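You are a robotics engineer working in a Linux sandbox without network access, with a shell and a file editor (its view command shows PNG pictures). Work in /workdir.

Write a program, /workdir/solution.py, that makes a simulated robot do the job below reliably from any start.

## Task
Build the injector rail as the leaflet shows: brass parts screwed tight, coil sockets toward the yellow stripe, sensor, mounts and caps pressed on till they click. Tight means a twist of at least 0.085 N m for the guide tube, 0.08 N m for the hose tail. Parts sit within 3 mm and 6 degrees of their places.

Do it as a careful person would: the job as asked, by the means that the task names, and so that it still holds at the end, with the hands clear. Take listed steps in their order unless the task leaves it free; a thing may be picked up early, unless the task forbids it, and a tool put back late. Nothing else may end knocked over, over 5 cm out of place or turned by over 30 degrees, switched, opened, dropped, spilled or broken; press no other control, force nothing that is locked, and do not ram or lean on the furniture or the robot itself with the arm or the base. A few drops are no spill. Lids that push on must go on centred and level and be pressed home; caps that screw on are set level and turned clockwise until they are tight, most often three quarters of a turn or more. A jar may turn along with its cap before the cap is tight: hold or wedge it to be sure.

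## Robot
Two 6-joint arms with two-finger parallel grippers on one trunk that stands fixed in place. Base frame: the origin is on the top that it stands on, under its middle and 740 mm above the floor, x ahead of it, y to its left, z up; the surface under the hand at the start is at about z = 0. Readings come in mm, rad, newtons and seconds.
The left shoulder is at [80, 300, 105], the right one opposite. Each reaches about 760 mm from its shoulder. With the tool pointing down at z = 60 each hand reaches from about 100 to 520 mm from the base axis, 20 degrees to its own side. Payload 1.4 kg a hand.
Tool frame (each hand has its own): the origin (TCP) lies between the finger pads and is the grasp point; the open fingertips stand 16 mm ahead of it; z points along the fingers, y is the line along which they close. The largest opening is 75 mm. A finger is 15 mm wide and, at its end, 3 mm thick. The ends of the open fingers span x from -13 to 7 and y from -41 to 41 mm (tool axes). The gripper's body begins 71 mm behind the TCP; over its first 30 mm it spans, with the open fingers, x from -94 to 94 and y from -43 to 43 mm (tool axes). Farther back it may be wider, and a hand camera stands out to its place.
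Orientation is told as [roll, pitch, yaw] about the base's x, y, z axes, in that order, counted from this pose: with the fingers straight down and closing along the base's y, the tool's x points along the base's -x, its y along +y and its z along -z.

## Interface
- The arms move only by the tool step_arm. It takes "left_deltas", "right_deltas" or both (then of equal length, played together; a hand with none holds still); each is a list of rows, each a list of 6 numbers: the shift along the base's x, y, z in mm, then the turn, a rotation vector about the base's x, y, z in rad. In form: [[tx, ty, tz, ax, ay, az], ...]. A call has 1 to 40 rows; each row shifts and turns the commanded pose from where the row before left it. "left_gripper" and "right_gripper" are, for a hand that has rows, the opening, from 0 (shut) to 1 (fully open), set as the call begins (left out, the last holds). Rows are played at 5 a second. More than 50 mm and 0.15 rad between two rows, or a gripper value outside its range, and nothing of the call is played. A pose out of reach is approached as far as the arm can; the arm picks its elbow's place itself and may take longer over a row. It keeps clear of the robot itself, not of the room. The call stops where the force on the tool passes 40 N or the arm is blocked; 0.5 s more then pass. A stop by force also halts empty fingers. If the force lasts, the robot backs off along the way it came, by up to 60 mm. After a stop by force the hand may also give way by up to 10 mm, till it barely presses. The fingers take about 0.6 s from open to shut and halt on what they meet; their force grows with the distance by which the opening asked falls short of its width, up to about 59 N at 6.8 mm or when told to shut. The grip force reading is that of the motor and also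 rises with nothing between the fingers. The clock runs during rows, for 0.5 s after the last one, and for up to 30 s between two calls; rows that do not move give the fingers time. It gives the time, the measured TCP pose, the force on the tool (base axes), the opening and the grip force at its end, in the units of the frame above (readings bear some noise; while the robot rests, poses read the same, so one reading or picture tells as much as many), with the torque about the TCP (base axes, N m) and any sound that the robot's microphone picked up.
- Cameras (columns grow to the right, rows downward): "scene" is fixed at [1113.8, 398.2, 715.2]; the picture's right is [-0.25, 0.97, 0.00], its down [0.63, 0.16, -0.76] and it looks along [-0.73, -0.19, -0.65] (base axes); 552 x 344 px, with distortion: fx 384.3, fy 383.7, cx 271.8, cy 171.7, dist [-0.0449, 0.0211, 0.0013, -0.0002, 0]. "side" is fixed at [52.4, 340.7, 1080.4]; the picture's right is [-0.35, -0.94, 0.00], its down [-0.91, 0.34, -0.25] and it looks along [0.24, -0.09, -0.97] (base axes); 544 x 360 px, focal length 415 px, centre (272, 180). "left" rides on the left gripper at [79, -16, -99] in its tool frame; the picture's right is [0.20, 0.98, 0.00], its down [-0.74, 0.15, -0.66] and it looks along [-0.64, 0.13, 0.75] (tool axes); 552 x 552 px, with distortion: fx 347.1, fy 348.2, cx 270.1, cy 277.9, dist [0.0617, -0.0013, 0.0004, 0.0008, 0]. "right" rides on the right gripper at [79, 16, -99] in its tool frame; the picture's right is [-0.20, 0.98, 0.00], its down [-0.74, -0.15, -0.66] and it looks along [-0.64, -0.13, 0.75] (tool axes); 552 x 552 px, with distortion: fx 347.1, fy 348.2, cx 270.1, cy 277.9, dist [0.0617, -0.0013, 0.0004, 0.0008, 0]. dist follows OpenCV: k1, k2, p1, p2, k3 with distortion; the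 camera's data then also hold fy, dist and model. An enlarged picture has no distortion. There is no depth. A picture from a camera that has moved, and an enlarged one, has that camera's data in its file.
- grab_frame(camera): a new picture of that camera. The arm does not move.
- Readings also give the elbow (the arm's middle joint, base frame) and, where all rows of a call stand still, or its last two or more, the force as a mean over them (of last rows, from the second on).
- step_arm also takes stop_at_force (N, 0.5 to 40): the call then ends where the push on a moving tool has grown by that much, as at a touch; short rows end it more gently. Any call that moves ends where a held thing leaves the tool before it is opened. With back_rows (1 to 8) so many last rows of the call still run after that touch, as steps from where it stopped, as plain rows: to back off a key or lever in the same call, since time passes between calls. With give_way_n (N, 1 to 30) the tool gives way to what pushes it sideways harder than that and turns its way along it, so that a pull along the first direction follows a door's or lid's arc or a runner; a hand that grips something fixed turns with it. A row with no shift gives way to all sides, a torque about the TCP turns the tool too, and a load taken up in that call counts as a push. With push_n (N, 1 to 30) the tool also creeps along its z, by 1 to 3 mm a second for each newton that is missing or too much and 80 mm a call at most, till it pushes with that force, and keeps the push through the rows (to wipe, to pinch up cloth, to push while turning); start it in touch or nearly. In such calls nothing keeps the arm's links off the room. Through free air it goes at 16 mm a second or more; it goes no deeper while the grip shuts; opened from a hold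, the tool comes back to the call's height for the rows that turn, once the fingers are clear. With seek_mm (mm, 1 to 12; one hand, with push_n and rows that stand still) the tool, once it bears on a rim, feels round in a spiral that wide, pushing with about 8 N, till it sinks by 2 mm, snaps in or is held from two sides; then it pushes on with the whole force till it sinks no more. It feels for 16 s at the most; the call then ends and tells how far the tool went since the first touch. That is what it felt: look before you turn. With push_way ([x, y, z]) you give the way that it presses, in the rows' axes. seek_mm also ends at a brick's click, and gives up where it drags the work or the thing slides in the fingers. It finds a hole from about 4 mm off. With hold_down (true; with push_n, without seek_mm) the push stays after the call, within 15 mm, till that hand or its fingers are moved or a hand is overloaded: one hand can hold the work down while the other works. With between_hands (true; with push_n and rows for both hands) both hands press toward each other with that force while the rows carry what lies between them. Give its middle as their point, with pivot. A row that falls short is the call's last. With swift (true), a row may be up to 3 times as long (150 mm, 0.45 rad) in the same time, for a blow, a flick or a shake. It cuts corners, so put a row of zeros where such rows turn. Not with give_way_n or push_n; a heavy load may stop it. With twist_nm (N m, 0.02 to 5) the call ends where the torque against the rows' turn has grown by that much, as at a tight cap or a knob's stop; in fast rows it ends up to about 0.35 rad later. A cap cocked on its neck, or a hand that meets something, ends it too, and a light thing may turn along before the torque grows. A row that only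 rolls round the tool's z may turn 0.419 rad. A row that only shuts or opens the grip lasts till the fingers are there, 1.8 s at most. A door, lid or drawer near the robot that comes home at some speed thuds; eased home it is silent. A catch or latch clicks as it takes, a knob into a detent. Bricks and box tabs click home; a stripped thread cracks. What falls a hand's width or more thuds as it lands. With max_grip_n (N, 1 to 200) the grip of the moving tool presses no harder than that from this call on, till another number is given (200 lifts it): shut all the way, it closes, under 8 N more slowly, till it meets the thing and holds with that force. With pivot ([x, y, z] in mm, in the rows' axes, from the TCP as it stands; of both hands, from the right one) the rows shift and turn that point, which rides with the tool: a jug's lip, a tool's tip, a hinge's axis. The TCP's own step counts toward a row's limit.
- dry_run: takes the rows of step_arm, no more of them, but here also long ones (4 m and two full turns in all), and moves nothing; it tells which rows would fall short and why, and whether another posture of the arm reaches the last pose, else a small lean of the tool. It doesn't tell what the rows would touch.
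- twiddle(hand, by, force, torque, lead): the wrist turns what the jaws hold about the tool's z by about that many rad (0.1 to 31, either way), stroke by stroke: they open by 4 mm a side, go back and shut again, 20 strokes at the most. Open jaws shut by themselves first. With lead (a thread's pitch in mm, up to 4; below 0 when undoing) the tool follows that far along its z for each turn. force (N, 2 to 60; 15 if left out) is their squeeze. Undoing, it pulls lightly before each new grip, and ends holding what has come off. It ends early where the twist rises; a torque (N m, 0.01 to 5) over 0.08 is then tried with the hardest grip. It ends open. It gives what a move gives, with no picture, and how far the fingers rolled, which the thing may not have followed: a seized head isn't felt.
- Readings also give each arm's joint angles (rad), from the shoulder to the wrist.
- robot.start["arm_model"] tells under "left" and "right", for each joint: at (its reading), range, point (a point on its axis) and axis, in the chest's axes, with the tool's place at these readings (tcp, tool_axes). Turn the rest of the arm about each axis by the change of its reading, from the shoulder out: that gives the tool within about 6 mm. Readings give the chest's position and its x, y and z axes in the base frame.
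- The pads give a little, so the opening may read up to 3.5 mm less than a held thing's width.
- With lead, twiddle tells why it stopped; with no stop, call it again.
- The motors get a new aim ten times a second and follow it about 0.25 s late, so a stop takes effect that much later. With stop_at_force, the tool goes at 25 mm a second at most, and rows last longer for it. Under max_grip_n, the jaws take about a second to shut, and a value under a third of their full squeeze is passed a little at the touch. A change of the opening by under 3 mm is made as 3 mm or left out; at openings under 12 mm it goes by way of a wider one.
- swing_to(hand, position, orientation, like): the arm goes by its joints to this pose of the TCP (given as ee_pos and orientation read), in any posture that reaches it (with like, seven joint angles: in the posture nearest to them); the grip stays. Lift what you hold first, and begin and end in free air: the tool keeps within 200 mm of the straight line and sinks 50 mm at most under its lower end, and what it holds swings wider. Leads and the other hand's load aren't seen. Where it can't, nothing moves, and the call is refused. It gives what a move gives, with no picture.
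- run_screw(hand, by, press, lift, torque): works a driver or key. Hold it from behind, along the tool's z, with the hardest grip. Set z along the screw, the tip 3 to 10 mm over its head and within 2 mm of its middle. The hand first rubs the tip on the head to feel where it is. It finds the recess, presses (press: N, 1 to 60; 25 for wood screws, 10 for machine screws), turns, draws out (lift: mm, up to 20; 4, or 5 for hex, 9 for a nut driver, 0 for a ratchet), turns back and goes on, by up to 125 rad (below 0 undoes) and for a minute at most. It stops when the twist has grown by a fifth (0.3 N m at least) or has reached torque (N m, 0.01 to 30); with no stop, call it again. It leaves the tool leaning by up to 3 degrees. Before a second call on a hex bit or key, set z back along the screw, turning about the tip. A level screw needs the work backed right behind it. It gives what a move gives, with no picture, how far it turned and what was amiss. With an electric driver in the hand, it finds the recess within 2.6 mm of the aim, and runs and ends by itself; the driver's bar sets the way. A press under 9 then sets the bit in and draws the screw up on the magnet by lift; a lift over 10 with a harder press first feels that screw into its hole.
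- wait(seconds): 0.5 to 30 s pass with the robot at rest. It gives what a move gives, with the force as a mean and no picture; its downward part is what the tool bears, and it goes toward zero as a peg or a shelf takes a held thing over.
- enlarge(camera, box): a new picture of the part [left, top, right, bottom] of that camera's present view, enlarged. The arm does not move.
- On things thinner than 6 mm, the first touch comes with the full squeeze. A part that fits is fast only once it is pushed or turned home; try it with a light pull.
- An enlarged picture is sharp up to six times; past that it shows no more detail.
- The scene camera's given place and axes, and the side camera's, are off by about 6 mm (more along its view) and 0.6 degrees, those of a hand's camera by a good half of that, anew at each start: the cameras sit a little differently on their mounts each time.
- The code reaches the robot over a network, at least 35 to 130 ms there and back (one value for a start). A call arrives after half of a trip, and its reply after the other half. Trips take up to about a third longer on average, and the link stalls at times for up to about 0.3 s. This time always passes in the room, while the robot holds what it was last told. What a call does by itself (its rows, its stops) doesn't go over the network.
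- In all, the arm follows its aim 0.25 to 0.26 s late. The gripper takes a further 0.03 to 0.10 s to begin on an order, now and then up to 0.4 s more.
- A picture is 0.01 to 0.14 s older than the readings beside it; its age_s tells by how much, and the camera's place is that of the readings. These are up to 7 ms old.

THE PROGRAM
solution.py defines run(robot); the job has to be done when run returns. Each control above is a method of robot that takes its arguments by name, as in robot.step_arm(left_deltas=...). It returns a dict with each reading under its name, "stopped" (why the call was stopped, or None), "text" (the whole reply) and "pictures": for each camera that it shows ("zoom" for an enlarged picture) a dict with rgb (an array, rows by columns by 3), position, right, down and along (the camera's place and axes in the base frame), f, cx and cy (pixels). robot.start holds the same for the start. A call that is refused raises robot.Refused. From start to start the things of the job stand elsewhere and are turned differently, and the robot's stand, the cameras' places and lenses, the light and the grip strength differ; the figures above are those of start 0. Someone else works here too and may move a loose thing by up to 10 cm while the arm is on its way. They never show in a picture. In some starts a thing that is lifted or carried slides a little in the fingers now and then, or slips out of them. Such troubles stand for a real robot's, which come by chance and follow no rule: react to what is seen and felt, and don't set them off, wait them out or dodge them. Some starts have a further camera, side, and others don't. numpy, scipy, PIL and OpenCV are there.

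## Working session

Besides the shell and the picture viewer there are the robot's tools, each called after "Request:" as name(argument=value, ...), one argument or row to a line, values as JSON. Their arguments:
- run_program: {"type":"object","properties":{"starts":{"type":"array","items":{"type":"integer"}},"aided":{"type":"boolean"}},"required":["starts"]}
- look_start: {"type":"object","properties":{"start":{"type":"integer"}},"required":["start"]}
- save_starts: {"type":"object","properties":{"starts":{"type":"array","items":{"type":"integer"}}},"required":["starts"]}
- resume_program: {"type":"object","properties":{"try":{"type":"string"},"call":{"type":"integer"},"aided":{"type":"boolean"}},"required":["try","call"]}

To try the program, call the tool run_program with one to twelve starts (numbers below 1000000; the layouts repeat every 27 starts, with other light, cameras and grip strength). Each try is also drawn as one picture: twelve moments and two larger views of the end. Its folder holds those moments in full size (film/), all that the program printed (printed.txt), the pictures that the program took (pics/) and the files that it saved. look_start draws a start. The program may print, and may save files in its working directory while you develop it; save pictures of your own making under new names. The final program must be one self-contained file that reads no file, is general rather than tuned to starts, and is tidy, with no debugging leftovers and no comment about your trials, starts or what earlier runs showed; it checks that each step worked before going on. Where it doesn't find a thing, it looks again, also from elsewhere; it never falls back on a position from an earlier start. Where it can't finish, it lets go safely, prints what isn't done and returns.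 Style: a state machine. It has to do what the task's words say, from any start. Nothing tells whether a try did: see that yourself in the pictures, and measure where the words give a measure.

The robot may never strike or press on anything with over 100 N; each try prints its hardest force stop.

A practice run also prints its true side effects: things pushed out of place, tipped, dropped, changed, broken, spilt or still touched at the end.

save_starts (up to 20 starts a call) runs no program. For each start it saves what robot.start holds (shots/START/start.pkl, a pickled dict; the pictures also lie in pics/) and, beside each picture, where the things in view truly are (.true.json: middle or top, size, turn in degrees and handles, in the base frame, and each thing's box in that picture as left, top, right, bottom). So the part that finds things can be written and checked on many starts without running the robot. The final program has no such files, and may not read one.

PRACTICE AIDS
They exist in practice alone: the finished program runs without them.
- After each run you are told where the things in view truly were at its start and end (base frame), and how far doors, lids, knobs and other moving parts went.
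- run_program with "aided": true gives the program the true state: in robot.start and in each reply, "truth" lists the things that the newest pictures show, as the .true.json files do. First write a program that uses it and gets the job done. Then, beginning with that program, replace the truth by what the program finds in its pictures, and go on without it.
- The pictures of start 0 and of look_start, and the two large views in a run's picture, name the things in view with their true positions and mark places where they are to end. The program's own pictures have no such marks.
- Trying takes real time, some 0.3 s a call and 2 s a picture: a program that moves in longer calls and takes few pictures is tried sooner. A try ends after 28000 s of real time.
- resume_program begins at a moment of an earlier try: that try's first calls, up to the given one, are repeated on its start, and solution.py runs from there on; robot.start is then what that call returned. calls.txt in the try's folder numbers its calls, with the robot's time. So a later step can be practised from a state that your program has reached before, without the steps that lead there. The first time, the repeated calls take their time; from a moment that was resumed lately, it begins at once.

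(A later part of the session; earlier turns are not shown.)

```bash
cd /workdir; sed -n 300,562p src/j_job.py; cat src/b_parts.py
```

```text
    def make_way(self):
        other = self.planner.hindrance()
        if other is None:
            raise Trouble("no way to take the " + self.part.kind.name)
        self.part, self.planner = other, Planner(self.bench, self.planner.arms, other, self.slot, True)
        return self.reach_behind

    def draw_nearer(self):
        self.spend(1)
        part, (arm, T, way), correction = self.part, self.nudge, np.zeros(3)
        self.bench.failed_poses.append(T)
        hover = shift(z=RAKE_HOVER) @ T
        for _ in range(5):
            arm.settle(shift(*correction) @ hover, 2.0, tries=3)
            seen = displacement(self.eyes.zoom(arm, part.centre, 60), part)
            if seen is None or arm.solve(shift(*seen) @ T, -0.05) is None:
                return self.find
            if norm((arm.pose - hover)[:2, 3] - seen[:2]) < 2:
                break
            correction += 0.7 * (seen - correction)
        arm.push(2, rows=18)
        arm.play(between(arm.command, shift(*way @ arm.base[:3, :3]) @ arm.command, 4, 1))
        self.bench.enter(Part(part.kind, part.stance, shift(*way) @ part.place, 0.45, 900))
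        self.bench.fallen.add(part.kind)
        self.mishaps.append(part.centre + way / 4)
        arm.rise(PICK_HOVER)
        return self.find

    def approach(self):
        arm, grasp, part = self.move.arm, self.move.grasp, self.part
        if not arm.awake:
            self.wake(arm)
            part.setbacks = 0
            return self.find
        self.aimed, out = part.place @ grasp.tool, shift(z=PICK_HOVER)
        if not (self.permits(arm, self.aimed, out) and self.permits(arm, self.move.goal)):
            return self.plan
        self.eyes.travel(self.use(arm), arm.solve(out @ self.aimed, 0), self.move.opening)
        self.part = self.eyes.loose_part(arm, part)
        if self.part is None:
            self.bench.failed_poses.append(self.aimed)
            return self.find if self.inspect(part.centre) else self.search
        place = self.part.place if directed(part.kind, part.stance) else pose(part.place[:3, :3], self.part.place[:3, 3])
        if (self.part.stance != part.stance or abs(heading(inv(part.place) @ place)) > 20 * DEG
                or not self.planner.still_suits(self.move, place)):
            return self.plan
        self.aimed = self.taken_at = place @ grasp.tool
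        self.hover = out @ self.taken_at
        return self.pick

    def pick(self):
        arm, T = self.arm, self.taken_at
        near = T @ small(0.75 * gap(T, self.hover))
        arm.slide(near)
        arm.settle(near, 2.0, tries=2)
        arm.slide(T, 8)
        if arm.settle(T, 1.0, tries=3) > 3 and arm.settle(T, 1.5, tries=4) > 6:
            raise Trouble("the hand didn't get to the " + self.part.kind.name)
        self.held, self.offset = centred(self.part.kind, inv(arm.pose) @ self.part.pose), np.eye(4)
        arm.grip(0)
        self.bench.forget(self.part)
        self.must_hold()
        arm.slide(self.hover, 10)
        if arm.pose[2, 3] < T[2, 3] + 10:
            raise Trouble("what the fingers hold doesn't come loose")
        self.must_hold()
        self.measure_hold()
        return self.aim

    def aim(self):
        move = self.planner.amend(self.move, self.held)
        if move is None:
            raise Trouble("the %s sits badly in the fingers" % self.part.kind.name)
        self.move, self.aimed = move, move.goal
        return self.align if move.into else self.set_down

    def set_down(self):
        arm, move, self.offset = self.arm, self.move, np.eye(4)
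        self.carry(self.tool_for(PICK_HOVER))
        mm, degrees = self.measure_hold()
        if mm > 2.5 or degrees > 3:
            self.spend(1)
            return self.aim
        arm.slide(self.tool_for(6), 10)
        arm.slide(self.tool_for(), 3)
        arm.settle(self.tool_for(), 1.0, tries=2)
        arm.grip(release_width(self.part.kind, move))
        self.bench.enter(move.result)
        self.part, self.held, self.aimed = move.result, None, None
        arm.rise(PICK_HOVER)
        return self.plan

    def align(self):
        arm, slot, kind = self.arm, self.slot, self.slot.kind
        entry = slot.entry - slot.pose[2, 3]
        self.carry(self.tool_for(entry + 2 * SEAT_HOVER + 4))
        arm.slide(self.tool_for(entry + SEAT_HOVER), 6)
        for _ in range(4):
            self.must_hold()
            view = self.correct_offset([(kind.model, arm.pose @ self.held)])
            mm, degrees = self.measure_hold(None if kind is COIL else view)
            if mm > 5 or degrees > 6:
                self.spend(1)
                arm.rise(15)
                return self.aim
            miss = norm(self.foot()[:2] - slot.pose[:2, 3])
            arm.slide(self.tool_for(entry + SEAT_HOVER - 3), 4)
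            arm.settle(self.tool_for(entry + SEAT_HOVER - 3), 0.5, self.held[:3, 3], 5)
            if miss < 2.5:
                break
        self.must_hold()
        return self.insert

    def insert(self):
        arm, slot = self.arm, self.slot
        for each in self.arms:
            each.snapped = False
        if self.sink() > slot.rest + 1.3:
            arm.push(6, rows=3, seek_mm=4)
            if self.sink() > slot.rest + 1.3 + slot.misses + 2 * (slot.fastening == "screw") and not arm.snapped:
                arm.rise(slot.entry + SEAT_HOVER - self.foot()[2])
                slot.misses += 1
                self.spend(4)
                return self.align
        slot.filled, slot.fast, slot.seen = True, arm.snapped, shift(z=slot.rest - slot.pose[2, 3]) @ slot.pose
        return self.let_go

    def let_go(self):
        arm = self.arm
        arm.slide(arm.pose, 5)
        arm.grip(grip_width(self.slot.kind, self.held) + LET_GO)
        self.held = self.aimed = None
        arm.rise(45)
        return self.check

    def check(self):
        slot = self.slot
        self.spend(1)
        seen = self.eyes.seated_part(self.arm, slot) if norm(self.arm.pose[:3, 3] - slot.pose[:3, 3]) < 120 else None
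        for _ in range(2):
            if seen is None and self.inspect(slot.pose[:3, 3] + 10 * UP):
                seen = self.eyes.seated_part(self.arm, slot)
        if seen is None:
            slot.filled = False
            self.bench.fallen.add(slot.kind)
            raise Trouble("the %s is not in its place" % slot.kind.name)
        slot.seen, d = seen, gap(slot.pose, seen)
        if slot.fastening == "screw" and not (slot.fast and d[2] < 2):
            return self.screw
        if slot.fastening == "press" and not (slot.fast and d[2] < 3):
            return self.press
        if slot.kind is COIL and abs(d[5]) > 2.5 * DEG:
            return self.turn_coil
        slot.done = True
        return self.choose_slot

    def screw(self):
        slot, kind = self.slot, self.slot.kind
        self.spend(5)
        width, z = 2 * kind.radius + 11, slot.pose[2, 3] + kind.grips[-1] + PAD + 3
        first, sweep = widest_sweep(list(self.free_yaws(z, width, lambda yaws: widest_sweep(yaws)[1] / 1.2)))
        left = THREAD + 0.3
        self.come_down(first, z, width)
        for count in range(math.ceil(THREAD / max(sweep, 1.0)) + 6):
            turned, stopped = self.stroke(first, min(sweep, left), z, width, count == 0, twist_nm=TIGHT_TWIST)
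            left -= turned
            if stopped or left < 0.2:
                before = self.eyes.seated_part(self.arm, slot)
                self.stroke(first, PROOF_TURN, z, width)
                after = self.eyes.seated_part(self.arm, slot)
                slot.fast = (before is not None and after is not None
                             and abs(wrap(6 * (heading(after) - heading(before)))) < 6 * 12 * DEG)
                if slot.fast:
                    break
                left = max(left - PROOF_TURN, 1.6)
        self.arm.rise(40)
        return self.check

    def press(self):
        slot, kind = self.slot, self.slot.kind
        self.spend(5)
        gripping, slot.presses = slot.presses % 3 == 1, slot.presses + 1
        width, z = (2 * kind.radius + 11, kind.grips[-1] + PAD) if gripping else (0, kind.length + 16 + 4)
        z += slot.seen[2, 3]
        postures, arm = self.free_yaws(z, width), self.arm
        yaw = min(postures, key=lambda yaw: 2 * abs(postures[yaw][5]) + abs(postures[yaw][5] - arm.q[5]))
        self.come_down(yaw, z, width)
        if gripping:
            arm.grip(0)
        else:
            arm.push(4, rows=4)
        q = arm.read_q
        for force in PRESS_FORCES:
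            if self.clicked() or arm.bear_down(q, force):
                break
        slot.firm_presses += arm.reading[arm.hand + "_contact_force"][2] > 25
        slot.fast = self.clicked() or slot.firm_presses > 3
        arm.bear_down(q, 0)
        arm.grip(width)
        arm.rise(35)
        return self.check

    def turn_coil(self):
        slot = self.slot
        self.spend(3)
        width, z = 2 * COIL.radius + LET_GO, slot.seen[2, 3] + COIL.grips[-1] + PAD
        error = wrap(heading(slot.seen) - heading(slot.pose))
        postures = self.free_yaws(z, width, lambda yaws: np.abs(np.cos(np.array(yaws) - error)).max() + 0.1)
        yaw = min(postures, key=lambda yaw: abs(math.sin(yaw - error)) + 0.01 * abs(postures[yaw][5]))
        self.come_down(yaw, z, width)
        self.arm.grip(0)
        error += wrap(yaw - heading(self.arm.pose[:3, :3] @ DOWN))
        self.arm.play(self.arc(yaw, yaw - error, z))
        self.arm.grip(width)
        self.arm.rise(45)
        return self.check

    def put_back(self):
        arm = self.arm
        if self.slot is not None:
            self.slot.effort += 2
        if self.aimed is not None:
            self.bench.failed_poses.append(self.aimed)
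        if self.held is not None:
            self.bench.fallen.add(self.part.kind)
            if arm.width > 4:
                if norm((arm.pose - self.taken_at)[:3, 3]) > PICK_HOVER + 15:
                    arm.rise(20)
                    self.eyes.travel(arm, arm.solve(self.hover, 0), load=load_balls(self.part.kind, self.held))
                arm.slide(self.taken_at, 6)
        return self.back_off

    def back_off(self):
        arm = self.arm
        if self.held is not None:
            self.bench.enter(self.part)
            self.mishaps.append(arm.pose[:3, 3] * [1, 1, 0])
        self.held = self.aimed = None
        if arm.reading[arm.hand + "_gripper_force"] > 5 and arm.width > 4:
            arm.grip(min(arm.width + 12, FULL_WIDTH))
        if self.hover is not None and norm((arm.pose - self.taken_at)[:3, 3]) < PICK_HOVER - 10:
            arm.slide(self.hover, 10)
        elif arm.pose[2, 3] < 130:
            arm.rise(35)
        return self.get_bearings

    def review(self):
        self.reviews += 1
        for slot in self.bench.slots:
            if slot.done and slot.kind is COIL:
                slot.done, slot.effort = False, MOST_EFFORT / 2
        return self.choose_slot

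    def finish(self):
        for slot in self.bench.slots:
            if not slot.done:
                print("Not done: the %s at %+d mm along the rail" % (slot.kind.name, slot.pose[1, 3]))
        self.use(None)


def run(robot):
    Job(robot).run()
def nut(z0, z1):
    """The brass parts' hexagon, with a flat toward +x."""
    paint, points = rod("brass", 13.3, z0, z1, sides=6)
    return paint, np.array(points) @ rz(30 * DEG).T


LYING = ("lying", "rolled")


class Kind:
    """A sort of part. Its frame has the origin in its foot and z along its axis.

    radius and body: the radius and the ends of the section that the fingers take; grips: the best heights on it;
    stances: how it can rest, with the tilt of its axis; rare: the stances that it has only after a fall;
    roll: how far it is rolled to one side or the other when lying; gloss: faces that may mirror the lamps.
    """

    def __init__(self, name, paint, solids, radius, body, grips, stances, rare=(), roll=0, gloss=()):
        self.name, self.paint, self.model = name, paint, Model(solids)
        self.looks = [self.model, Model([*solids, *gloss])] if gloss else [self.model]
        self.radius, self.body, self.grips, self.rare = radius, body, grips, rare
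        self.length, self.skin = self.model.points[:, 2].max(), self.model.samples[:, :3]
        self.stances = {}
        for stance, tilt in stances.items():
            T = pose(ry(tilt * DEG) @ rz({"lying": roll, "rolled": -roll}.get(stance, 0) * DEG))
            self.stances[stance] = self.resting(T @ shift(z=-self.length / 2))

    def resting(self, T):
        """A pose moved up or down until the part touches the table."""
        return shift(z=-apply(T, self.model.points)[:, 2].min()) @ T


PLUNGER = Kind("plunger", "steel",
               [lathe("steel", [(2.4, 6), (25, 6), (25.8, 5.2)]), rod("red", 5.9, 0, 2.4), hole("shine", 5.2, 25.8)],
               6, (0, 25.8), (19, 22), {"upright": 0, "lying": 90, "inverted": 180})
TUBE = Kind("guide tube", "brass",
            [nut(0, 11.8), lathe("brass", [(11.8, 8.5), (38.8, 8.5), (40.2, 7.1)]),
             lathe("brass", [(40.2, 3.5), (47.2, 3.5), (48, 2.7)])],
            8.5, (11.8, 39.5), (30, 33), {"lying": 97.3, "upright": 0})
TAIL = Kind("hose tail", "brass", [nut(0, 14.3), lathe("brass", [(14.3, 5.3), (22, 6.3), (33, 6.3), (40, 5)])],
            6.3, (14.3, 39), (29, 32), {"lying": 104, "upright": 0})
SENSOR = Kind("sensor", "green",
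              [lathe("brass", [(0, 3.3), (0.7, 4), (10.8, 4)]), rod("green", 9, 10.8, 29.3),
               rod("black", 6.5, 29.3, 37)],
              9, (10.8, 29.3), (22,), {"lying": 90, "inverted": 180, "upright": 0}, rare=("upright",))
MOUNT = Kind("mount", "blue",
             [lathe("blue", [(0, 10), (14, 10), (15, 9)]), rod("steel", 8.9, 15, 15.8), rod("steel", 2.4, 15.8, 25)],
             10, (0, 15.8), (11, 14), {"lying": 90, "upright": 0})
COIL = Kind("coil", "orange",
            [rod("steel", 15, 0, 1.6), rod("orange", 14.9, 1.6, 25.2), rod("steel", 15, 25.2, 26.8),
             hole("orange", 8.7, 0), hole("orange", 8.7, 26.8), box("black", (12, 27), (-7.8, 7.8), (10.2, 23))],
            15, (0, 26.8), (20, 23), {"upright": 0, "lying": 90, "rolled": 90, "inverted": 180},
            rare=("lying", "rolled", "inverted"), roll=74)
CAP = Kind("cap", "black", [lathe("black", [(0, 11.5), (14, 11.5), (15, 10.5)])],
           11.5, (0, 15), (11.5, 14), {"upright": 0, "lying": 90, "inverted": 180},
           rare=("lying", "inverted"), gloss=[hole("shine", 10.5, 15), hole("shine", 11.4, 0)])
KINDS = (PLUNGER, TUBE, TAIL, SENSOR, MOUNT, COIL, CAP)


class Slot:
    """A part's place on the rail, with the height of its foot when home, set on loosely, and meeting its seat."""

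    def __init__(self, kind, x, y, home, rest, entry, fastening=None, needs=None):
        self.kind, self.rest, self.entry, self.fastening, self.needs = kind, rest, entry, fastening, needs
        self.pose = self.seen = pose(rz(math.pi), (x, y, home))
        self.filled = self.fast = self.done = False
        self.effort = self.misses = self.searches = self.presses = self.firm_presses = 0
        self.viewpoints, self.unseen, self.worked_by = [], [], []


def assembly():
    """The slots, in the leaflet's order."""
    plungers = [Slot(PLUNGER, SEAT_X, y, 38, 38, 45) for y in SEAT_YS]
    tubes = [Slot(TUBE, SEAT_X, y, 38, 42, 64, "screw", under) for y, under in zip(SEAT_YS, plungers)]
    fittings = [Slot(MOUNT, PEG_X, y, 26, 27.5, 34, "press") for y in (-END_Y, END_Y)]
    fittings += [Slot(SENSOR, SEAT_X, -END_Y, 40, 42, 50, "press"), Slot(TAIL, SEAT_X, END_Y, 38, 42, 45, "screw")]
    coils = [Slot(COIL, SEAT_X, y, 50, 50, 86, None, under) for y, under in zip(SEAT_YS, tubes)]
    caps = [Slot(CAP, SEAT_X, y, 78, 79.5, 86, "press", under) for y, under in zip(SEAT_YS, coils)]
    return plungers + tubes + fittings + coils + caps
```

```bash
cd /workdir; cat dev/lg.sh; W=220 dev/lg.sh 038 108 2300 2400 | head -50
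```

```text
#!/bin/bash
# lg.sh RUN S T0 T1 [filter-out regex]
awk -v a=$3 -v b=$4 '$1+0>=a && $1+0<=b' runs/$1_start$2/log.txt | grep -Ev "${5:-settle|look ok|slide off}" | tr -s ' ' | cut -c1-${W:-190}
2307.4 loose cap upright [ 61.3 -321.4 6.3] sup 0.78 upright d[ 0.1 -2.8 4.5] z3.3 dyaw -4
2307.4 PICK #1402 
2314.1 held ['0.74', '0.75'] w21.8 was p[ 7.8 -0. 19.7] ax[-28.6 0. -49.6] now p[ 6.1 0.3 18. ] ax[-28.2 -0.1 -49.9]
2314.1 amend cost 2.0 tilt 29 -> slot
2314.1 ALIGN #1409 
2318.9 look REJ sup 0.93 len 52 sur 1.4
2318.9 held ['0.57', '0.58'] w21.8 was p[ 6.1 0.3 18. ] ax[-28.2 -0.1 -49.9] now p[ 6. 0.3 18. ] ax[-28. -0.1 -50. ]
2323.1 foot [ 0.4 -0.2 10.7] ax [-0.2 0.1]
2323.1 INSERT #1417 
2325.1 #1418 step_arm {'push_n': 3} F [ 0.2 -0.8 5.1] M [ 2. 15. -3.] w 21.8 tcp [325.5 197.2 111.1] | 
2327.1 #1419 step_arm {'push_n': 3} F [-0.9 -0.3 6.1] M [ 9. 16. -1.] w 21.8 tcp [325.5 197. 111. ] | 
2332.7 #1420 step_arm {'push_n': 6, 'seek_mm': 4} F [-0.5 -0.1 -1.5] M [ 5. -5. -2.] w 21.8 tcp [328.1 198.2 103.9] | the left tool went since the first touch: [2.6, 1.2, -7.7] heard: snap stopped in row 3 (left hand): i
2334.7 #1421 step_arm {'push_n': 3} F [-0.2 0.2 7.6] M [19. 14. 1.] w 21.8 tcp [327.8 197.9 103.6] | 
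2334.7 foot [ 3.5 -0. -2.4] ax [-1.9 0.9]
2334.7 LET_GO #1421 
2338.2 CHECK #1424 cap 63
2338.2 look REJ sup 0.91 len 22 sur 0.4
2338.2 seated cap p[-0.3 -0.5 0.2] ax[ 0.4 -0.4 57.3] yaw 8.5 sup 0.46 len 47
2338.2 REVIEW #1425 
2338.2 CHECK #1425 coil -63
2340.8 seated coil p[-1.1 0.8 -2.3] ax[-0.3 -0.8 57.3] yaw 0.5 sup 0.67 len 75
2340.8 CHECK #1429 coil -21
2340.8 seated coil p[-0.7 0.3 -1.9] ax[ 0.1 -0.2 57.3] yaw -0.4 sup 0.65 len 76
2340.8 CHECK #1431 coil 21
2345.4 seated coil p[-0.6 -0.5 -1.1] ax[-0.4 -0.4 57.3] yaw -0.1 sup 0.71 len 78
2345.4 CHECK #1435 coil 63
2345.4 seated coil p[-1. -0.6 -1.5] ax[-0.4 0.5 57.3] yaw -0.6 sup 0.72 len 77
2345.4 FINISH #1437 
```

```bash
cd /workdir; W=200 dev/lg.sh 038 111 2440 2680 | head -120
```

```text
2443.1 held ['0.64', '0.46'] w16.2 was p[-17.8 1.1 33.5] ax[ 44.5 -1.4 -36.1] now p[-17.7 1.1 34. ] ax[ 44. -1.2 -36.7]
2448.4 foot [ 0.1 -0.6 14.9] ax [-0.1 0.3]
2448.4 INSERT #1332 
2450.4 #1333 step_arm {'push_n': 3} F [ 3.4 -0.2 2.7] M [-11. 4. -1.] w 16.2 tcp [538.9 -47.9 80.7] | 
2452.5 #1334 step_arm {'push_n': 3} F [ 6. -1.7 4.3] M [-1. 6. -2.] w 16.2 tcp [539.8 -46.5 79.9] | 
2470.1 #1335 step_arm {'push_n': 6, 'seek_mm': 4} F [-9.7 -3. 8.7] M [ 9. -12. 7.] w 16.2 tcp [543.5 -47. 73.4] | the right tool went since the first touch: [0.0, -0.6, -2.0]
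2472.1 #1336 step_arm {'push_n': 3} F [-2.5 -2.4 8. ] M [18. 1. 0.] w 16.2 tcp [543.7 -47. 73.9] | 
2474.2 #1337 step_arm {'push_n': 3} F [-1.9 -2.8 7.1] M [17. -3. -2.] w 16.2 tcp [543.8 -46.8 74.1] | 
2477.5 foot [ 5.5 -1.9 5.3] ax [-6.6 2.6]
2477.5 ALIGN #1340 
2480.2 held ['0.68', '0.58'] w16.5 was p[-17.7 1.1 34. ] ax[ 44. -1.2 -36.7] now p[-17.3 1.2 34.6] ax[ 42.5 -1.5 -38.4]
2485.4 held ['0.67', '0.56'] w16.5 was p[-17.3 1.2 34.6] ax[ 42.5 -1.5 -38.4] now p[-16.6 1.1 35.2] ax[ 41.2 -1.3 -39.8]
2490.7 foot [-0.6 -0.7 14.1] ax [0.1 0.1]
2490.7 INSERT #1356 
2492.7 #1357 step_arm {'push_n': 3} F [6.6 0.1 2.9] M [-13. 5. -3.] w 16.5 tcp [538.1 -48.6 82.8] | 
2494.7 #1358 step_arm {'push_n': 3} F [ 1.6 -0.3 3.1] M [-6. 0. -1.] w 16.5 tcp [538.9 -47.8 81.4] | 
2496.8 #1359 step_arm {'push_n': 3} F [ 2.8 -1.1 5.2] M [-5. 6. -3.] w 16.5 tcp [539.8 -46.7 80.9] | 
2513.8 #1360 step_arm {'push_n': 6, 'seek_mm': 4} F [-3.3 -2.9 9.3] M [14. -2. 0.] w 16.5 tcp [543.8 -48.2 75.2] | the right tool went since the first touch: [-0.2, -1.0, -1.8]
2515.8 #1361 step_arm {'push_n': 3} F [-3.5 -3.3 7.2] M [14. 0. -3.] w 16.5 tcp [543.7 -48. 75.5] | 
2517.9 #1362 step_arm {'push_n': 3} F [ 3.8 -2.3 7.9] M [13. 4. 0.] w 16.5 tcp [543.1 -47.7 76.2] | 
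2517.9 foot [ 6.5 -7.1 4.3] ax [-8.7 2.8]
2517.9 LET_GO #1362 
2524.4 CHECK #1367 sensor -104
2524.4 seated sensor NONE sup 0.08 len 57
2526.8 seated sensor NONE sup 0.00 len 0
2532.9 look REJ sup 0.30 len 82 sur 3.6
2532.9 look REJ sup 0.29 len 83 sur 3.6
2532.9 seated sensor NONE sup 0.00 len 0
2532.9 PRINT Trouble: the sensor is not in its place w25.5
2532.9 PUT_BACK #1374 
2532.9 BACK_OFF #1374 
2532.9 FIND #1374 sensor -104
2532.9 SEARCH #1374 
2548.0 parts coi/u(14,240)53 coi/u(100,207)69 cap/u(92,136)84 coi/u(188,29)78 cap/u(-101,16)69 hos/l(107,-178)92 hos/l(63,-90)42 cap/u(19,-203)80 cap/u(218,-225)84 hos/l(96,-189)89 sen/l(95,-48)75 coi
2548.0 FIND #1386 sensor -104
2556.8 loose sensor lying [ 97.2 -47.8 9. ] sup 0.85 lying d[ 2.3 -2. -2.9] z-2.9 dyaw 6
2556.8 PLAN #1389 
2556.8 plan sensor lying [ 99.5 -49.8 6.1] score 0.85 left cost 7.5 tilt -60 open 36 -> slot
2556.8 APPROACH #1389 
2569.1 loose sensor lying [ 99.5 -49.8 6.1] sup 0.86 lying d[-4.3 0.4 1. ] z-2.0 dyaw 0
2569.1 PICK #1392 
2575.2 held ['0.52', '0.43'] w16.5 was p[-18.9 0. 23.4] ax[ 49.7 -0. -28.6] now p[-19.1 0.5 22.7] ax[ 49.7 0.3 -28.6]
2575.2 amend cost 4.6 tilt -60 -> slot
2575.2 ALIGN #1398 
2584.0 held ['0.72', '0.47'] w16.5 was p[-19.1 0.5 22.7] ax[ 49.7 0.3 -28.6] now p[-19.3 0.6 22.9] ax[ 49.6 0.2 -28.6]
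2589.3 foot [ 0.2 0.6 13.5] ax [-0. -0.2]
2589.3 INSERT #1407 
2591.4 #1408 step_arm {'push_n': 3} F [0.2 0.8 2. ] M [11. 0. 5.] w 16.5 tcp [531.1 -19.2 75.1] | 
2591.4 foot [-0.7 0.4 -0.6] ax [ 0.5 -0.1]
2591.4 LET_GO #1408 
2595.9 CHECK #1412 sensor -104
2595.9 seated sensor p[ 0.4 -0.2 0.7] ax[-0.1 -0.5 57.3] yaw 4.9 sup 0.86 len 44
2595.9 PRESS #1413 
2601.8 look REJ sup 0.53 len 58 sur 1.0
2606.5 #1419 step_arm {'push_n': 4} F [0.8 0.6 0.1] M [ 4. 9. -6.] w 0.0 tcp [525.1 -31.5 96.4] | 
2609.1 bear 10 F [-0. 0.2 9.6] moved [-1. -0.5 -4.1] w0.0 
2611.0 #1421 step_arm {} F [-1.3 0.9 15.7] M [ 5. -14. 4.] w 0.0 tcp [523.7 -30.1 89.2] | heard: snap
2611.0 bear 16 F [-1.6 0. 15.7] moved [-1.9 0.4 -7.2] w0.0 CLICK
2614.6 bear 0 F [-3.4 -0.7 -0.4] moved [-0.9 -0.1 -0.7] w0.0 CLICK
2615.4 before rise tip [ 8.9 -106.4 77.9] F [-1.7 2.7 -1.5] tcp [524.3 -31.1 95.7]
2617.1 CHECK #1424 sensor -104
2617.1 look REJ sup 0.54 len 53 sur 0.9
2617.1 seated sensor p[ 0.7 0.1 -0.9] ax[-0.2 0.2 57.3] yaw -3.0 sup 0.78 len 66
2617.1 FIND #1425 hose tail 104
2621.1 look no rail
2621.1 loose hose tail lying [ 107.9 -178.1 9.8] sup 0.72 lying d[ -7.3 -13.9 -1.4] z-1.4 dyaw 4
2621.1 PLAN #1428 
2621.1 plan hose tail lying [ 100.6 -192. 8.4] score 0.72 left cost 39.5 tilt -58 open 43 -> ('upright', array([ 60., 320., 20.]))
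2621.1 APPROACH #1428 
2629.8 loose hose tail lying [ 100.6 -192. 8.4] sup 0.79 lying d[-1.3 -0.9 2.6] z1.2 dyaw -0
2629.8 PICK #1432 
2638.5 held ['0.48', '0.61'] w10.8 was p[-21.7 -0. 27.9] ax[ 48.8 0. -30.1] now p[-18.7 -0.1 29. ] ax[ 44. 0.6 -36.7]
2638.5 amend cost 4.5 tilt -50 -> ('upright', array([ 60., 320., 20.]))
2638.5 SET_DOWN #1441 
2644.4 held ['0.48', '0.52'] w10.8 was p[-18.7 -0.1 29. ] ax[ 44. 0.6 -36.7] now p[-19. 0.5 29. ] ax[ 44.3 -0.2 -36.4]
2652.1 PLAN #1450 
2652.1 plan hose tail upright [ 60. 320. 20.] score 1.00 left cost 1.4 tilt -0 open 31 -> slot
2652.1 APPROACH #1450 
2658.5 loose hose tail upright [ 60. 320. 20.] sup 0.84 upright d[ 2.2 -3.8 -0.2] z-0.2 dyaw -163
2658.5 PICK #1454 
2664.4 held ['0.78', '0.78'] w11.1 was p[ 0.4 -0. 37.5] ax[ -0.1 0. -57.3] now p[ 0.3 0.4 37. ] ax[ 0.7 -0. -57.3]
2664.4 amend cost 1.4 tilt -1 -> slot
2664.4 ALIGN #1460 
2670.9 held ['0.91', '0.91'] w11.1 was p[ 0.3 0.4 37. ] ax[ 0.7 -0. -57.3] now p[ 0.1 0.5 37.2] ax[ 0.9 0. -57.3]
2675.5 foot [ 0. -0.6 9.4] ax [-0.1 -0.1]
2675.5 INSERT #1468 
2677.5 #1469 step_arm {'push_n': 3} F [ 0.3 -0.6 4.4] M [ -6. -21. 4.] w 11.1 tcp [322.8 -10.9 82.1] | 
2677.5 foot [0.2 0.3 3.5] ax [-0.1 -0.1]
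2677.5 LET_GO #1469 
```

```bash
cd /workdir; W=200 dev/lg.sh 038 111 105 200 | head -70; echo; W=200 dev/lg.sh 038 118 170 215 | head -40
```

```text
 106.0 held ['0.93', '0.93'] w10.5 was p[11.7 0. 27.5] ax[-28.8 -0. -49.5] now p[ 9.9 0.7 26.4] ax[-29.1 -0. -49.3]
 106.0 amend cost 2.7 tilt 31 -> slot
 106.0 ALIGN #63 
 109.8 held ['0.87', '0.87'] w10.5 was p[ 9.9 0.7 26.4] ax[-29.1 -0. -49.3] now p[ 9.8 0.9 26.6] ax[-28.9 0.1 -49.5]
 112.7 held ['0.86', '0.86'] w10.5 was p[ 9.8 0.9 26.6] ax[-28.9 0.1 -49.5] now p[ 9.9 0.9 26.6] ax[-29.2 0.3 -49.3]
 117.9 foot [ 0.6 1.1 10.2] ax [-0. -0.2]
 117.9 INSERT #76 
 120.0 #77 step_arm {'push_n': 3} F [ 5.8 -3.2 4.7] M [ 7. 12. 2.] w 10.5 tcp [484.3 -29.9 75.6] | 
 122.0 #78 step_arm {'push_n': 3} F [ 3.1 -3. 6.9] M [15. 15. 3.] w 10.5 tcp [484.2 -29.9 75.1] | 
 125.8 #79 step_arm {'push_n': 6, 'seek_mm': 4} F [ 1.5 -0.9 0.2] M [9. 7. 4.] w 10.5 tcp [485.9 -30.4 68. ] | the left tool went since the first touch: [1.8, -1.1, -8.0] stopped in row 3 (left hand):
 127.9 #80 step_arm {'push_n': 3} F [ 4.2 -2.2 5.5] M [1. 7. 0.] w 10.5 tcp [486.1 -30.7 67.5] | 
 127.9 foot [-1. -2.8 -1.2] ax [1. 2.]
 127.9 LET_GO #80 
 131.6 CHECK #83 plunger -63
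 131.6 seated plunger NONE sup 0.45 len 33
 135.5 seated plunger p[ 0. -0.3 -0.1] ax[ 0.5 0.8 57.3] yaw 9.5 sup 0.93 len 34
 135.5 FIND #89 plunger -21
 139.3 loose plunger upright [-126.1 108.2 12.9] sup 0.75 upright d[-0.3 -1.2 -1.1] z-1.1 dyaw 3
 139.3 PLAN #92 
 139.3 plan plunger upright [-126.4 106.9 11.8] score 0.75 left cost 7.4 tilt 20 open 30 -> slot
 139.3 APPROACH #92 
 145.4 loose plunger upright [-126.4 106.9 11.8] sup 0.88 upright d[-2. 1.3 -0.9] z-2.0 dyaw -10
 145.4 PICK #94 
 153.8 held ['0.90', '0.89'] w10.5 was p[ 7.9 0. 28.7] ax[-19.6 -0. -53.8] now p[ 7.9 1. 28.4] ax[-20.3 -0.1 -53.6]
 153.8 amend cost 2.1 tilt 21 -> slot
 153.8 ALIGN #103 
 157.9 held ['0.84', '0.83'] w10.5 was p[ 7.9 1. 28.4] ax[-20.3 -0.1 -53.6] now p[ 8.1 0.9 28.5] ax[-20.8 -0.1 -53.4]
 163.3 held ['0.86', '0.86'] w10.5 was p[ 8.1 0.9 28.5] ax[-20.8 -0.1 -53.4] now p[ 8. 0.8 28.8] ax[-20.9 0.1 -53.4]
 168.5 foot [-1.4 -0.3 12. ] ax [0.1 0.2]
 168.5 INSERT #119 
 170.6 #120 step_arm {'push_n': 3} F [ 4.8 -3.4 4.3] M [14. 12. 3.] w 10.5 tcp [443.3 -26.3 75.7] | 
 172.6 #121 step_arm {'push_n': 3} F [ 1.3 -0.7 5.2] M [12. 12. -2.] w 10.5 tcp [443. -26.4 75.3] | 
 176.8 #122 step_arm {'push_n': 6, 'seek_mm': 4} F [ 0.7 -0.3 -0.2] M [1. 5. 0.] w 10.5 tcp [444.8 -26.2 68.7] | the left tool went since the first touch: [2.0, 0.2, -7.8] stopped in row 3 (left hand)
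 178.9 #123 step_arm {'push_n': 3} F [ 4. -3.5 5.6] M [15. 16. -2.] w 10.5 tcp [444.8 -26.5 68.1] | 
 178.9 foot [-1.2 -2.9 -3.2] ax [1.1 2.1]
 178.9 LET_GO #123 
 182.7 CHECK #126 plunger -21
 182.7 seated plunger NONE sup 0.41 len 34
 187.9 seated plunger p[ 0. -0.1 -1.3] ax[-0.8 0.9 57.3] yaw 4.3 sup 0.84 len 33
 187.9 FIND #132 plunger 21
 192.7 look no rail
 192.7 loose plunger upright [-173. -156. 12.9] sup 0.89 upright d[-0.3 -0.1 -1.5] z-1.5 dyaw -1
 192.7 PLAN #135 
 192.7 plan plunger upright [-173.4 -156.1 11.4] score 0.89 None
 192.7 plan plunger upright [-173.4 -156.1 11.4] score 0.89 right cost 7.0 tilt 20 open 30 -> slot
 192.7 APPROACH #135 

 171.4 held ['0.86', '0.86'] w10.5 was p[10.7 -0.2 25.8] ax[-28.6 -0. -49.7] now p[10.5 -0.2 26.1] ax[-28.4 0.1 -49.8]
 175.8 foot [-0. -0.1 9.5] ax [0.2 0.1]
 175.8 INSERT #128 
 177.9 #129 step_arm {'push_n': 3} F [ 0.5 -0.1 4. ] M [-5. -2. -3.] w 10.5 tcp [327.5 423.5 68.2] | 
 179.9 #130 step_arm {'push_n': 3} F [-0.6 -0.1 5.7] M [-10. 0. 0.] w 10.5 tcp [327.3 423.8 67.9] | 
 188.0 #131 step_arm {'push_n': 6, 'seek_mm': 4} F [-0.4 -0.8 -1. ] M [-3. 7. 4.] w 10.5 tcp [324.8 423.8 60.7] | the left tool went since the first touch: [-2.1, 0.0, -7.0] stopped in row 3 (left han
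 190.1 #132 step_arm {'push_n': 3} F [ 0.9 -0.8 6.3] M [-6. 19. -1.] w 10.5 tcp [325.2 423.7 60.3] | 
 190.1 foot [ 0.3 2.3 -1. ] ax [-1.5 -1.3]
 190.1 LET_GO #132 
 193.8 CHECK #135 plunger 63
 193.8 seated plunger NONE sup 0.42 len 43
 197.6 seated plunger p[-0. 0. -1.1] ax[-1.1 -1.3 57.3] yaw -6.1 sup 0.86 len 33
 197.6 FIND #141 guide tube -63
 202.4 look no rail
 202.4 loose guide tube lying [-155.5 39. 10.3] sup 0.98 lying d[ 0.1 -1.2 -0.8] z-0.8 dyaw -7
 202.4 PLAN #144 
 202.4 plan guide tube lying [-155.4 37.8 9.6] score 0.98 left cost 17.7 tilt 67 open 35 -> ('upright', array([-220., 240., 24.]))
 202.4 APPROACH #144 
 207.2 loose guide tube lying [-155.4 37.8 9.6] sup 0.98 lying d[ 0.5 -1.2 -0.8] z-1.6 dyaw 1
 207.2 PICK #148 
 212.4 held ['0.94', '0.94'] w16.1 was p[27.8 -0. 23.7] ax[-53. 0. -21.7] now p[27.9 -0.2 23.6] ax[-52.7 -0. -22.6]
 212.4 amend cost 6.5 tilt 67 -> ('upright', array([-220., 240., 24.]))
 212.4 SET_DOWN #153 
```

```bash
cd /workdir; cat src/i_eyes.py; cat src/f_arm.py
```

```text
# ------------------------------------------------------------------- looking

BLANKET = block(np.eye(4), (-900, 900), (-900, 900), (0, 30))
SURVEY_SWINGS = {"left": np.arange(-1.0, 1.9, 0.4), "right": np.arange(1.0, -1.1, -0.4)}
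HELD_SPREAD = spread((1.0, 0.5, 0.8), (0.7, 1.5, 1.0))
SLIPPED_SPREAD = spread((4.0, 0.7, 5.0), (1.0, 12.0, 2.0))


def survey_posture(hand, swing):
    return np.array([swing, -0.1, 1.45, 1.45, -0.45 * SIDE[hand], 1.57 * SIDE[hand]])


def park_posture(hand):
    return np.array([0.5 * SIDE[hand], -0.6, 1.9, 1.45, 0, 0])


class Eyes:
    """Takes the hand cameras where they can see, and measures things in their pictures."""

    def __init__(self, bench):
        self.bench, self.calibration = bench, bench.calibration

    def try_travel(self, arm, q, width=None, load=()):
        space = Space(arm, self.bench.blocks(arm) + [BLANKET], max(arm.width, width or 0), load)
        route = None if q is None else space.route(arm.q, q)
        if route:
            arm.parked = False
            arm.follow(route, width)
        return bool(route)

    def travel(self, arm, q, width=None, load=()):
        if not self.try_travel(arm, q, width, load):
            raise Trouble("no clear way for the arm")

    def view(self, arm, picture, masked=True):
        view = View(picture, arm.hand, arm.read_q, arm.width, arm.table)
        if masked:
            view.hide_hand(self.calibration.mount(arm.hand), 4)
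        view.camera = self.calibration.camera(view)
        return view

    def zoom(self, arm, point, span, masked=True):
        """An enlarged view of a ball around a point."""
        lens = arm.robot.start["pictures"][arm.hand]
        place = apply(inv(arm.pose @ self.calibration.mount(arm.hand)), point)
        size = np.array(lens["rgb"].shape[1::-1])
        half = int(np.clip(span * lens["f"] / place[2], size[0] / 11, size.min() / 2))
        centre = np.clip(place[:2] / place[2] * lens["f"] + [lens["cx"], lens["cy"]], half, size - half).astype(int)
        return self.view(arm, arm.picture([int(x) for x in (*(centre - half), *(centre + half))]), masked)

    def look(self, arm, others=()):
        """A view of the bench, and the rail's fit in it if it shows. others: (model, pose) of more things."""
        view = self.view(arm, arm.picture())
        things = [(model, inv(view.camera) @ T) for model, T in [*self.bench.fitted(), *others]]
        fit = sight_rail(view, self.calibration, things)
        return self.bench.prepare(view), fit

    def viewpoints(self, arm, point, ranges):
        """Postures that show a point in the free half of the picture: (posture, angle from above, range)."""
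        blocks, mount = self.bench.blocks(arm), self.calibration.mount(arm.hand)
        space, tall = Space(arm, blocks + [BLANKET], arm.width), self.bench.tall_blocks(arm)
        out = math.atan2(*(point - arm.shoulder)[1::-1])
        for tilt, lean, roll, distance in itertools.product((-20, -5, 10, 25, 40), (0, 22, -22, 44, -44),
                                                            (0, 35, -35, 70, -70, 105, -105), ranges):
            R = rz(out) @ ry(-tilt * DEG) @ rx(lean * DEG) @ rz(roll * DEG) @ DOWN
            ray = R @ mount[:3, :3] @ [0, -0.33, 0.944]
            q = arm.solve(pose(R, point - ray * distance - R @ mount[:3, 3]), 0.08) if ray[2] < -0.5 else None
            sight = point - np.outer(np.arange(30, distance, 20), ray)
            if q is not None and distances(tall, sight).min() > 15 and space.room(q) > 18:
                yield q, math.acos(-ray[2]), distance

    def go_to_see(self, arm, point, used):
        """Takes the camera near a point, a little aslant from above, unlike the postures in a list; adds to that."""
        def cost(option):
            q, slant, distance = option
            sameness = sum(max(0.0, 1 - norm(q - other)) for other in used)
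            return abs(slant - 32 * DEG) * 4 + distance / 120 + norm(q - arm.q) / 2 + sameness * 6
        for ranges in ((210, 270), (340, 420, 500)):
            for q, _, _ in sorted(self.viewpoints(arm, point, ranges), key=cost)[:3]:
                if self.try_travel(arm, q):
                    used.append(q)
                    return True
        return False

    def survey(self, arm):
        """Views of the table all around an arm, from high up."""
        shots, swings = [], SURVEY_SWINGS[arm.hand]
        for swing in swings if abs(arm.q[0] - swings[0]) < abs(arm.q[0] - swings[-1]) else swings[::-1]:
            q = survey_posture(arm.hand, swing)
            if not self.calibration.x.any():
                arm.parked = False
                arm.follow([arm.q, q], 0)
            elif not self.try_travel(arm, q, 0):
                continue
            shots.append((arm.picture(), arm.read_q, arm.width))
        shots = shots or [(arm.picture(), arm.read_q, arm.width)]
        if arm.table is None:
            arm.table = table_colour([picture for picture, _, _ in shots])
        views = [View(picture, arm.hand, q, width, arm.table) for picture, q, width in shots]
        for view in views:
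            view.hide_hand(self.calibration.mount(arm.hand), 6)
        return views

    def calibrate(self, arm, count=9):
        """Looks at the rail from postures that differ much, and from others if it shows too seldom. Gives the views."""
        views, fits = [], 0
        for end, ranges in ((70, (200, 290, 380)), (30, (290, 380)), (10, (250, 330, 420))):
            options = [q for y in (-end, end) for q, _, _ in self.viewpoints(arm, np.array([0, y, 20]), ranges)]
            chosen = [arm.q]
            while options and len(chosen) <= count:
                chosen.append(max(options, key=lambda q: min(norm((q - c) * [1, 1, 1, 1, 1, 0.6]) for c in chosen)))
            todo = chosen[1:]
            while todo:
                q = todo.pop(int(np.argmin([norm(q - arm.q) for q in todo])))
                if self.try_travel(arm, q):
                    view, fit = self.look(arm)
                    views.append(view)
                    fits += fit is not None
            arm.calibrated = fits >= 4
            if arm.calibrated:
                break
        return views

    def loose_part(self, arm, part):
        """Looks closely at where a part should be, and notes what is there. Gives that if it is of the same kind."""
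        view = self.zoom(arm, part.centre, 52)
        others = [(model, inv(view.camera) @ T) for model, T in self.bench.fixtures()]
        found = recognise(view, part, self.bench.guises(part.kind.paint), others)
        self.bench.forget(part)
        if found:
            found.setbacks = part.setbacks
            self.bench.enter(found)
        return found if found and found.kind is part.kind else None

    def held_part(self, arm, kind, held, view=None):
        """Measures a part's pose in the tool's frame, from where it should be; None if it isn't seen there."""
        if view is None:
            view = self.zoom(arm, apply(arm.pose @ held, (0, 0, kind.length / 2)), 36, masked=False)
        view.valid, to_camera, A = view.inside, inv(self.calibration.mount(arm.hand)), adjoint(inv(held))
        hand = [(Model([("unsure", corners) for corners in hand_solids(grip_width(kind, held))], spacing=500), to_camera)]
        fits = [Fit(view, kind.model, to_camera @ held, A @ covariance @ A.T, reach * view.f / 130, hand)
                for covariance, reach in ((HELD_SPREAD, 2.0), (SLIPPED_SPREAD, 7.0))]
        fit = fits[1] if fits[1].support > fits[0].support + 0.08 else fits[0]
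        return inv(to_camera) @ fit.pose if fit.support > 0.35 else None

    def seated_part(self, arm, slot):
        """Measures the pose of the part in a slot from where the hand is; None if it isn't seen there."""
        view, rail = self.look(arm)
        camera = view.camera if rail is None else inv(rail.pose)
        if slot.kind in (COIL, PLUNGER):
            view = self.zoom(arm, apply(slot.pose, (0, 0, 15)), 45)
        things = [(model, inv(camera) @ T) for model, T in self.bench.fixtures([slot])]
        yaws = range(0, 60, 12) if slot.fastening == "screw" else range(-24, 25, 12) if slot.kind is COIL else [0]
        reach = view.f / norm(slot.pose[:3, 3] - camera[:3, 3])
        guesses = [inv(camera) @ slot.pose @ pose(rz(yaw * DEG), (0, 0, z)) for z in range(0, 12, 2) for yaw in yaws]
        fits = [Fit(view, slot.kind.model, T, spread((0.6, 0.6, 2), (2, 2, 8)), 2 * reach, things)
                for T in sorted(guesses, key=lambda T: agreement(view, slot.kind.model, T, things))[-3:]]
        fit = max(fits, key=lambda fit: fit.support)
        return camera @ fit.pose if fit.support > 0.45 and fit.length > 12 else None


# ---------------------------------------------------------------------- arms

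FULL_WIDTH = 75.0
GIVE = 1.3  # mm by which the arm yields to a newton
STIFFNESS = np.array([80, 80, 80, 15, 15, 15.0])  # N m for a radian, of each joint
STRAIGHT_ELBOW = 0.75  # below this angle the readings may stray by more than the calibration can follow
HELD_UP = 9.5  # mm above its aim, from which on the hand must be resting on something; more when far out


class Trouble(Exception):
    """A step did not work out."""


class Arm:
    """Moves one arm. Poses and postures are true ones, as far as the calibration knows them."""

    def __init__(self, robot, hand, calibration):
        self.robot, self.hand, self.calibration = robot, hand, calibration
        self.reading = robot.start
        self.command = read_pose(self.reading, hand)
        self.table = None
        self.awake = self.calibrated = self.parked = self.snapped = False

    @property
    def read_q(self):
        q = inverse(read_pose(self.reading, self.hand), self.hand)
        if joint_room(q) > -0.1:
            return q
        j, s = self.reading[self.hand + "_joint angles"], SIDE[self.hand]
        return np.array([-s * j[0], j[1], j[3], j[4], s * (j[5] - math.pi / 2), s * j[6]])

    @property
    def q(self):
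        return self.read_q + self.calibration.joint_error(self.hand, self.read_q)

    @property
    def base(self):
        return self.calibration.base(self.hand)

    @property
    def shoulder(self):
        return apply(self.base, arm_base(self.hand))

    @property
    def pose(self):
        return self.base @ forward(self.q, self.hand)

    @property
    def width(self):
        return self.reading[self.hand + "_gripper_width"]

    def to_read(self, q):
        return q - self.calibration.joint_error(self.hand, q)

    def room_at(self, q):
        return -1.0 if q is None else min(joint_room(self.to_read(q)), joint_room(q) + 0.03)

    def solve(self, T, margin=0.05):
        q = inverse(inv(self.base) @ T, self.hand)
        return q if self.room_at(q) > margin else None

    def aim(self, q):
        return forward(np.clip(self.to_read(q), JOINT_LOW + 0.012, JOINT_HIGH - 0.012), self.hand)

    def note(self, reading, trust):
        """Takes in a reply. The command is drawn toward the measured pose by some share, or more when far off."""
        self.reading = reading
        self.snapped |= "snap" in reading["text"] or "click" in reading["text"]
        d = gap(self.command, read_pose(reading, self.hand))
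        if reading.get("stopped") or "out of reach" in reading["text"]:
            trust = 1.0
        elif trust:
            trust = max(trust, 1 - 3.5 / (norm(d[:3]) + 1e-9))
        self.command = self.command @ small(trust * d)

    def rows(self, aims):
        return [[float(x) for x in (*(B - A)[:3, 3], *turn_vector(B[:3, :3] @ A[:3, :3].T))]
                for A, B in zip([self.command, *aims], aims)]

    def play(self, aims, width=None, trust=0.25, **options):
        """Plays poses, given as the readings would have them. Gives the reason for a stop, if there was one."""
        if width is not None:
            options[self.hand + "_gripper"] = float(np.clip(width / FULL_WIDTH, 0, 1))
        while aims:
            aims = [T for A, B in zip([self.command, *aims], aims) for T in between(A, B, 45, 0.145)]
            reading = self.robot.step_arm(**{self.hand + "_deltas": self.rows(aims[:40])}, **options)
            self.command, aims = aims[:40][-1], aims[40:]
            self.note(reading, trust)
            if reading.get("stopped") or aims and "would meet" in reading["text"]:
                return reading.get("stopped") or "it would meet the robot"
        return None

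    def is_allowed(self, q):
        """Asks the robot whether it would let the arm into a posture."""
        aims = [self.aim(step) for step in np.linspace(self.q, q, 7)[1:]]
        return "no clear posture" not in self.robot.dry_run(**{self.hand + "_deltas": self.rows(aims)})["text"]

    def follow(self, route, width=None):
        """Goes through some postures, gently at the start and at the end."""
        route = [self.q, *route[1:]]
        dense = [a + (b - a) * s for a, b in zip(route, route[1:]) for s in np.linspace(0, 1, 30)]
        aims = [self.aim(q) for q in dense]
        steps = [gap(A, B) for A, B in zip(aims, aims[1:])]
        rows = np.cumsum([0] + [max(norm(d[:3]) / 36, norm(d[3:]) / 0.115) + 1e-6 for d in steps])
        n = math.ceil(rows[-1]) + 1
        pace = np.cumsum([min(1.0, (i + 1) / 2, (n - i) / 2) for i in range(n)])
        at = pace / pace[-1] * rows[-1]
        postures = np.column_stack([np.interp(at, rows, column) for column in np.transpose(dense)])
        aims = [self.aim(q) for q in postures]
        stopped = self.play(aims + aims[-1:], width)
        if stopped:
            raise Trouble("the arm was stopped: " + stopped)

    def aim_at(self, T):
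        q = inverse(inv(self.base) @ T, self.hand)
        if q is None:
            raise Trouble("a pose is out of reach")
        return self.aim(q)

    def slide(self, T, step=12.0, width=None):
        """Goes straight to a pose."""
        stopped = self.play(between(self.command, self.aim_at(T), step, 0.008 * step), width)
        if stopped:
            raise Trouble("the arm was stopped: " + stopped)
        if self.pose[2, 3] > T[2, 3] + HELD_UP * max(1.0, norm(T[:3, 3] - self.shoulder) / 500):
            raise Trouble("something is in the way under the hand")

    def settle(self, T, tolerance, point=(0, 0, 12), tries=6):
        """Corrects until a point of the tool is that near to its place; along the tool twice that will do."""
        for attempt in range(tries + 1):
            miss = (apply(self.pose, point) - apply(T, point)) @ T[:3, :3]
            if norm(miss * [1, 1, 0.5]) < tolerance * (1 + 0.08 * attempt) or attempt == tries:
                return norm(miss)
            self.command = self.command @ small(0.3 * gap(self.command, read_pose(self.reading, self.hand)))
            self.slide(T, 6)

    def push(self, force, aims=None, rows=5, **options):
        """Pushes straight down. The command then lies beyond the tool by as much as the arm yields."""
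        way = (self.aim_at(shift(z=-5) @ self.pose) - self.aim_at(self.pose))[:3, 3]
        way /= norm(way)
        stopped = self.play(aims or [self.command] * rows, trust=1.0, push_n=force, push_way=way.tolist(), **options)
        borne = np.clip(-way @ self.reading[self.hand + "_contact_force"], 0, 40)
        self.command = shift(*way * GIVE * borne * (not stopped)) @ self.command
        return stopped

    def bear_down(self, q, force):
        """Aims each joint as far past the read posture q as it yields when the tool presses straight down."""
        levers = np.array([(forward(q + step, self.hand) - forward(q, self.hand))[2, 3] for step in np.eye(6) * 1e-3])
        aim = forward(q - force * levers / STIFFNESS, self.hand)
        return self.play([*between(self.command, aim, 8, 0.05), aim], trust=0.0)

    def grip(self, width):
        self.play([self.command], width, 0.0)

    def rise(self, height, width=None):
        """Goes straight up, by less where the arm's reach ends."""
        for share in (1.0, 0.6, 0.3):
            T = shift(z=height * share) @ self.pose
            if self.solve(T, 0) is not None:
                self.slide(T, 10, width)
                self.settle(T, 4.0, tries=2)
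                break

    def picture(self, box=None):
        if box is None:
            return self.robot.grab_frame(camera=self.hand)["pictures"][self.hand]
        return self.robot.enlarge(camera=self.hand, box=box)["pictures"]["zoom"]
```

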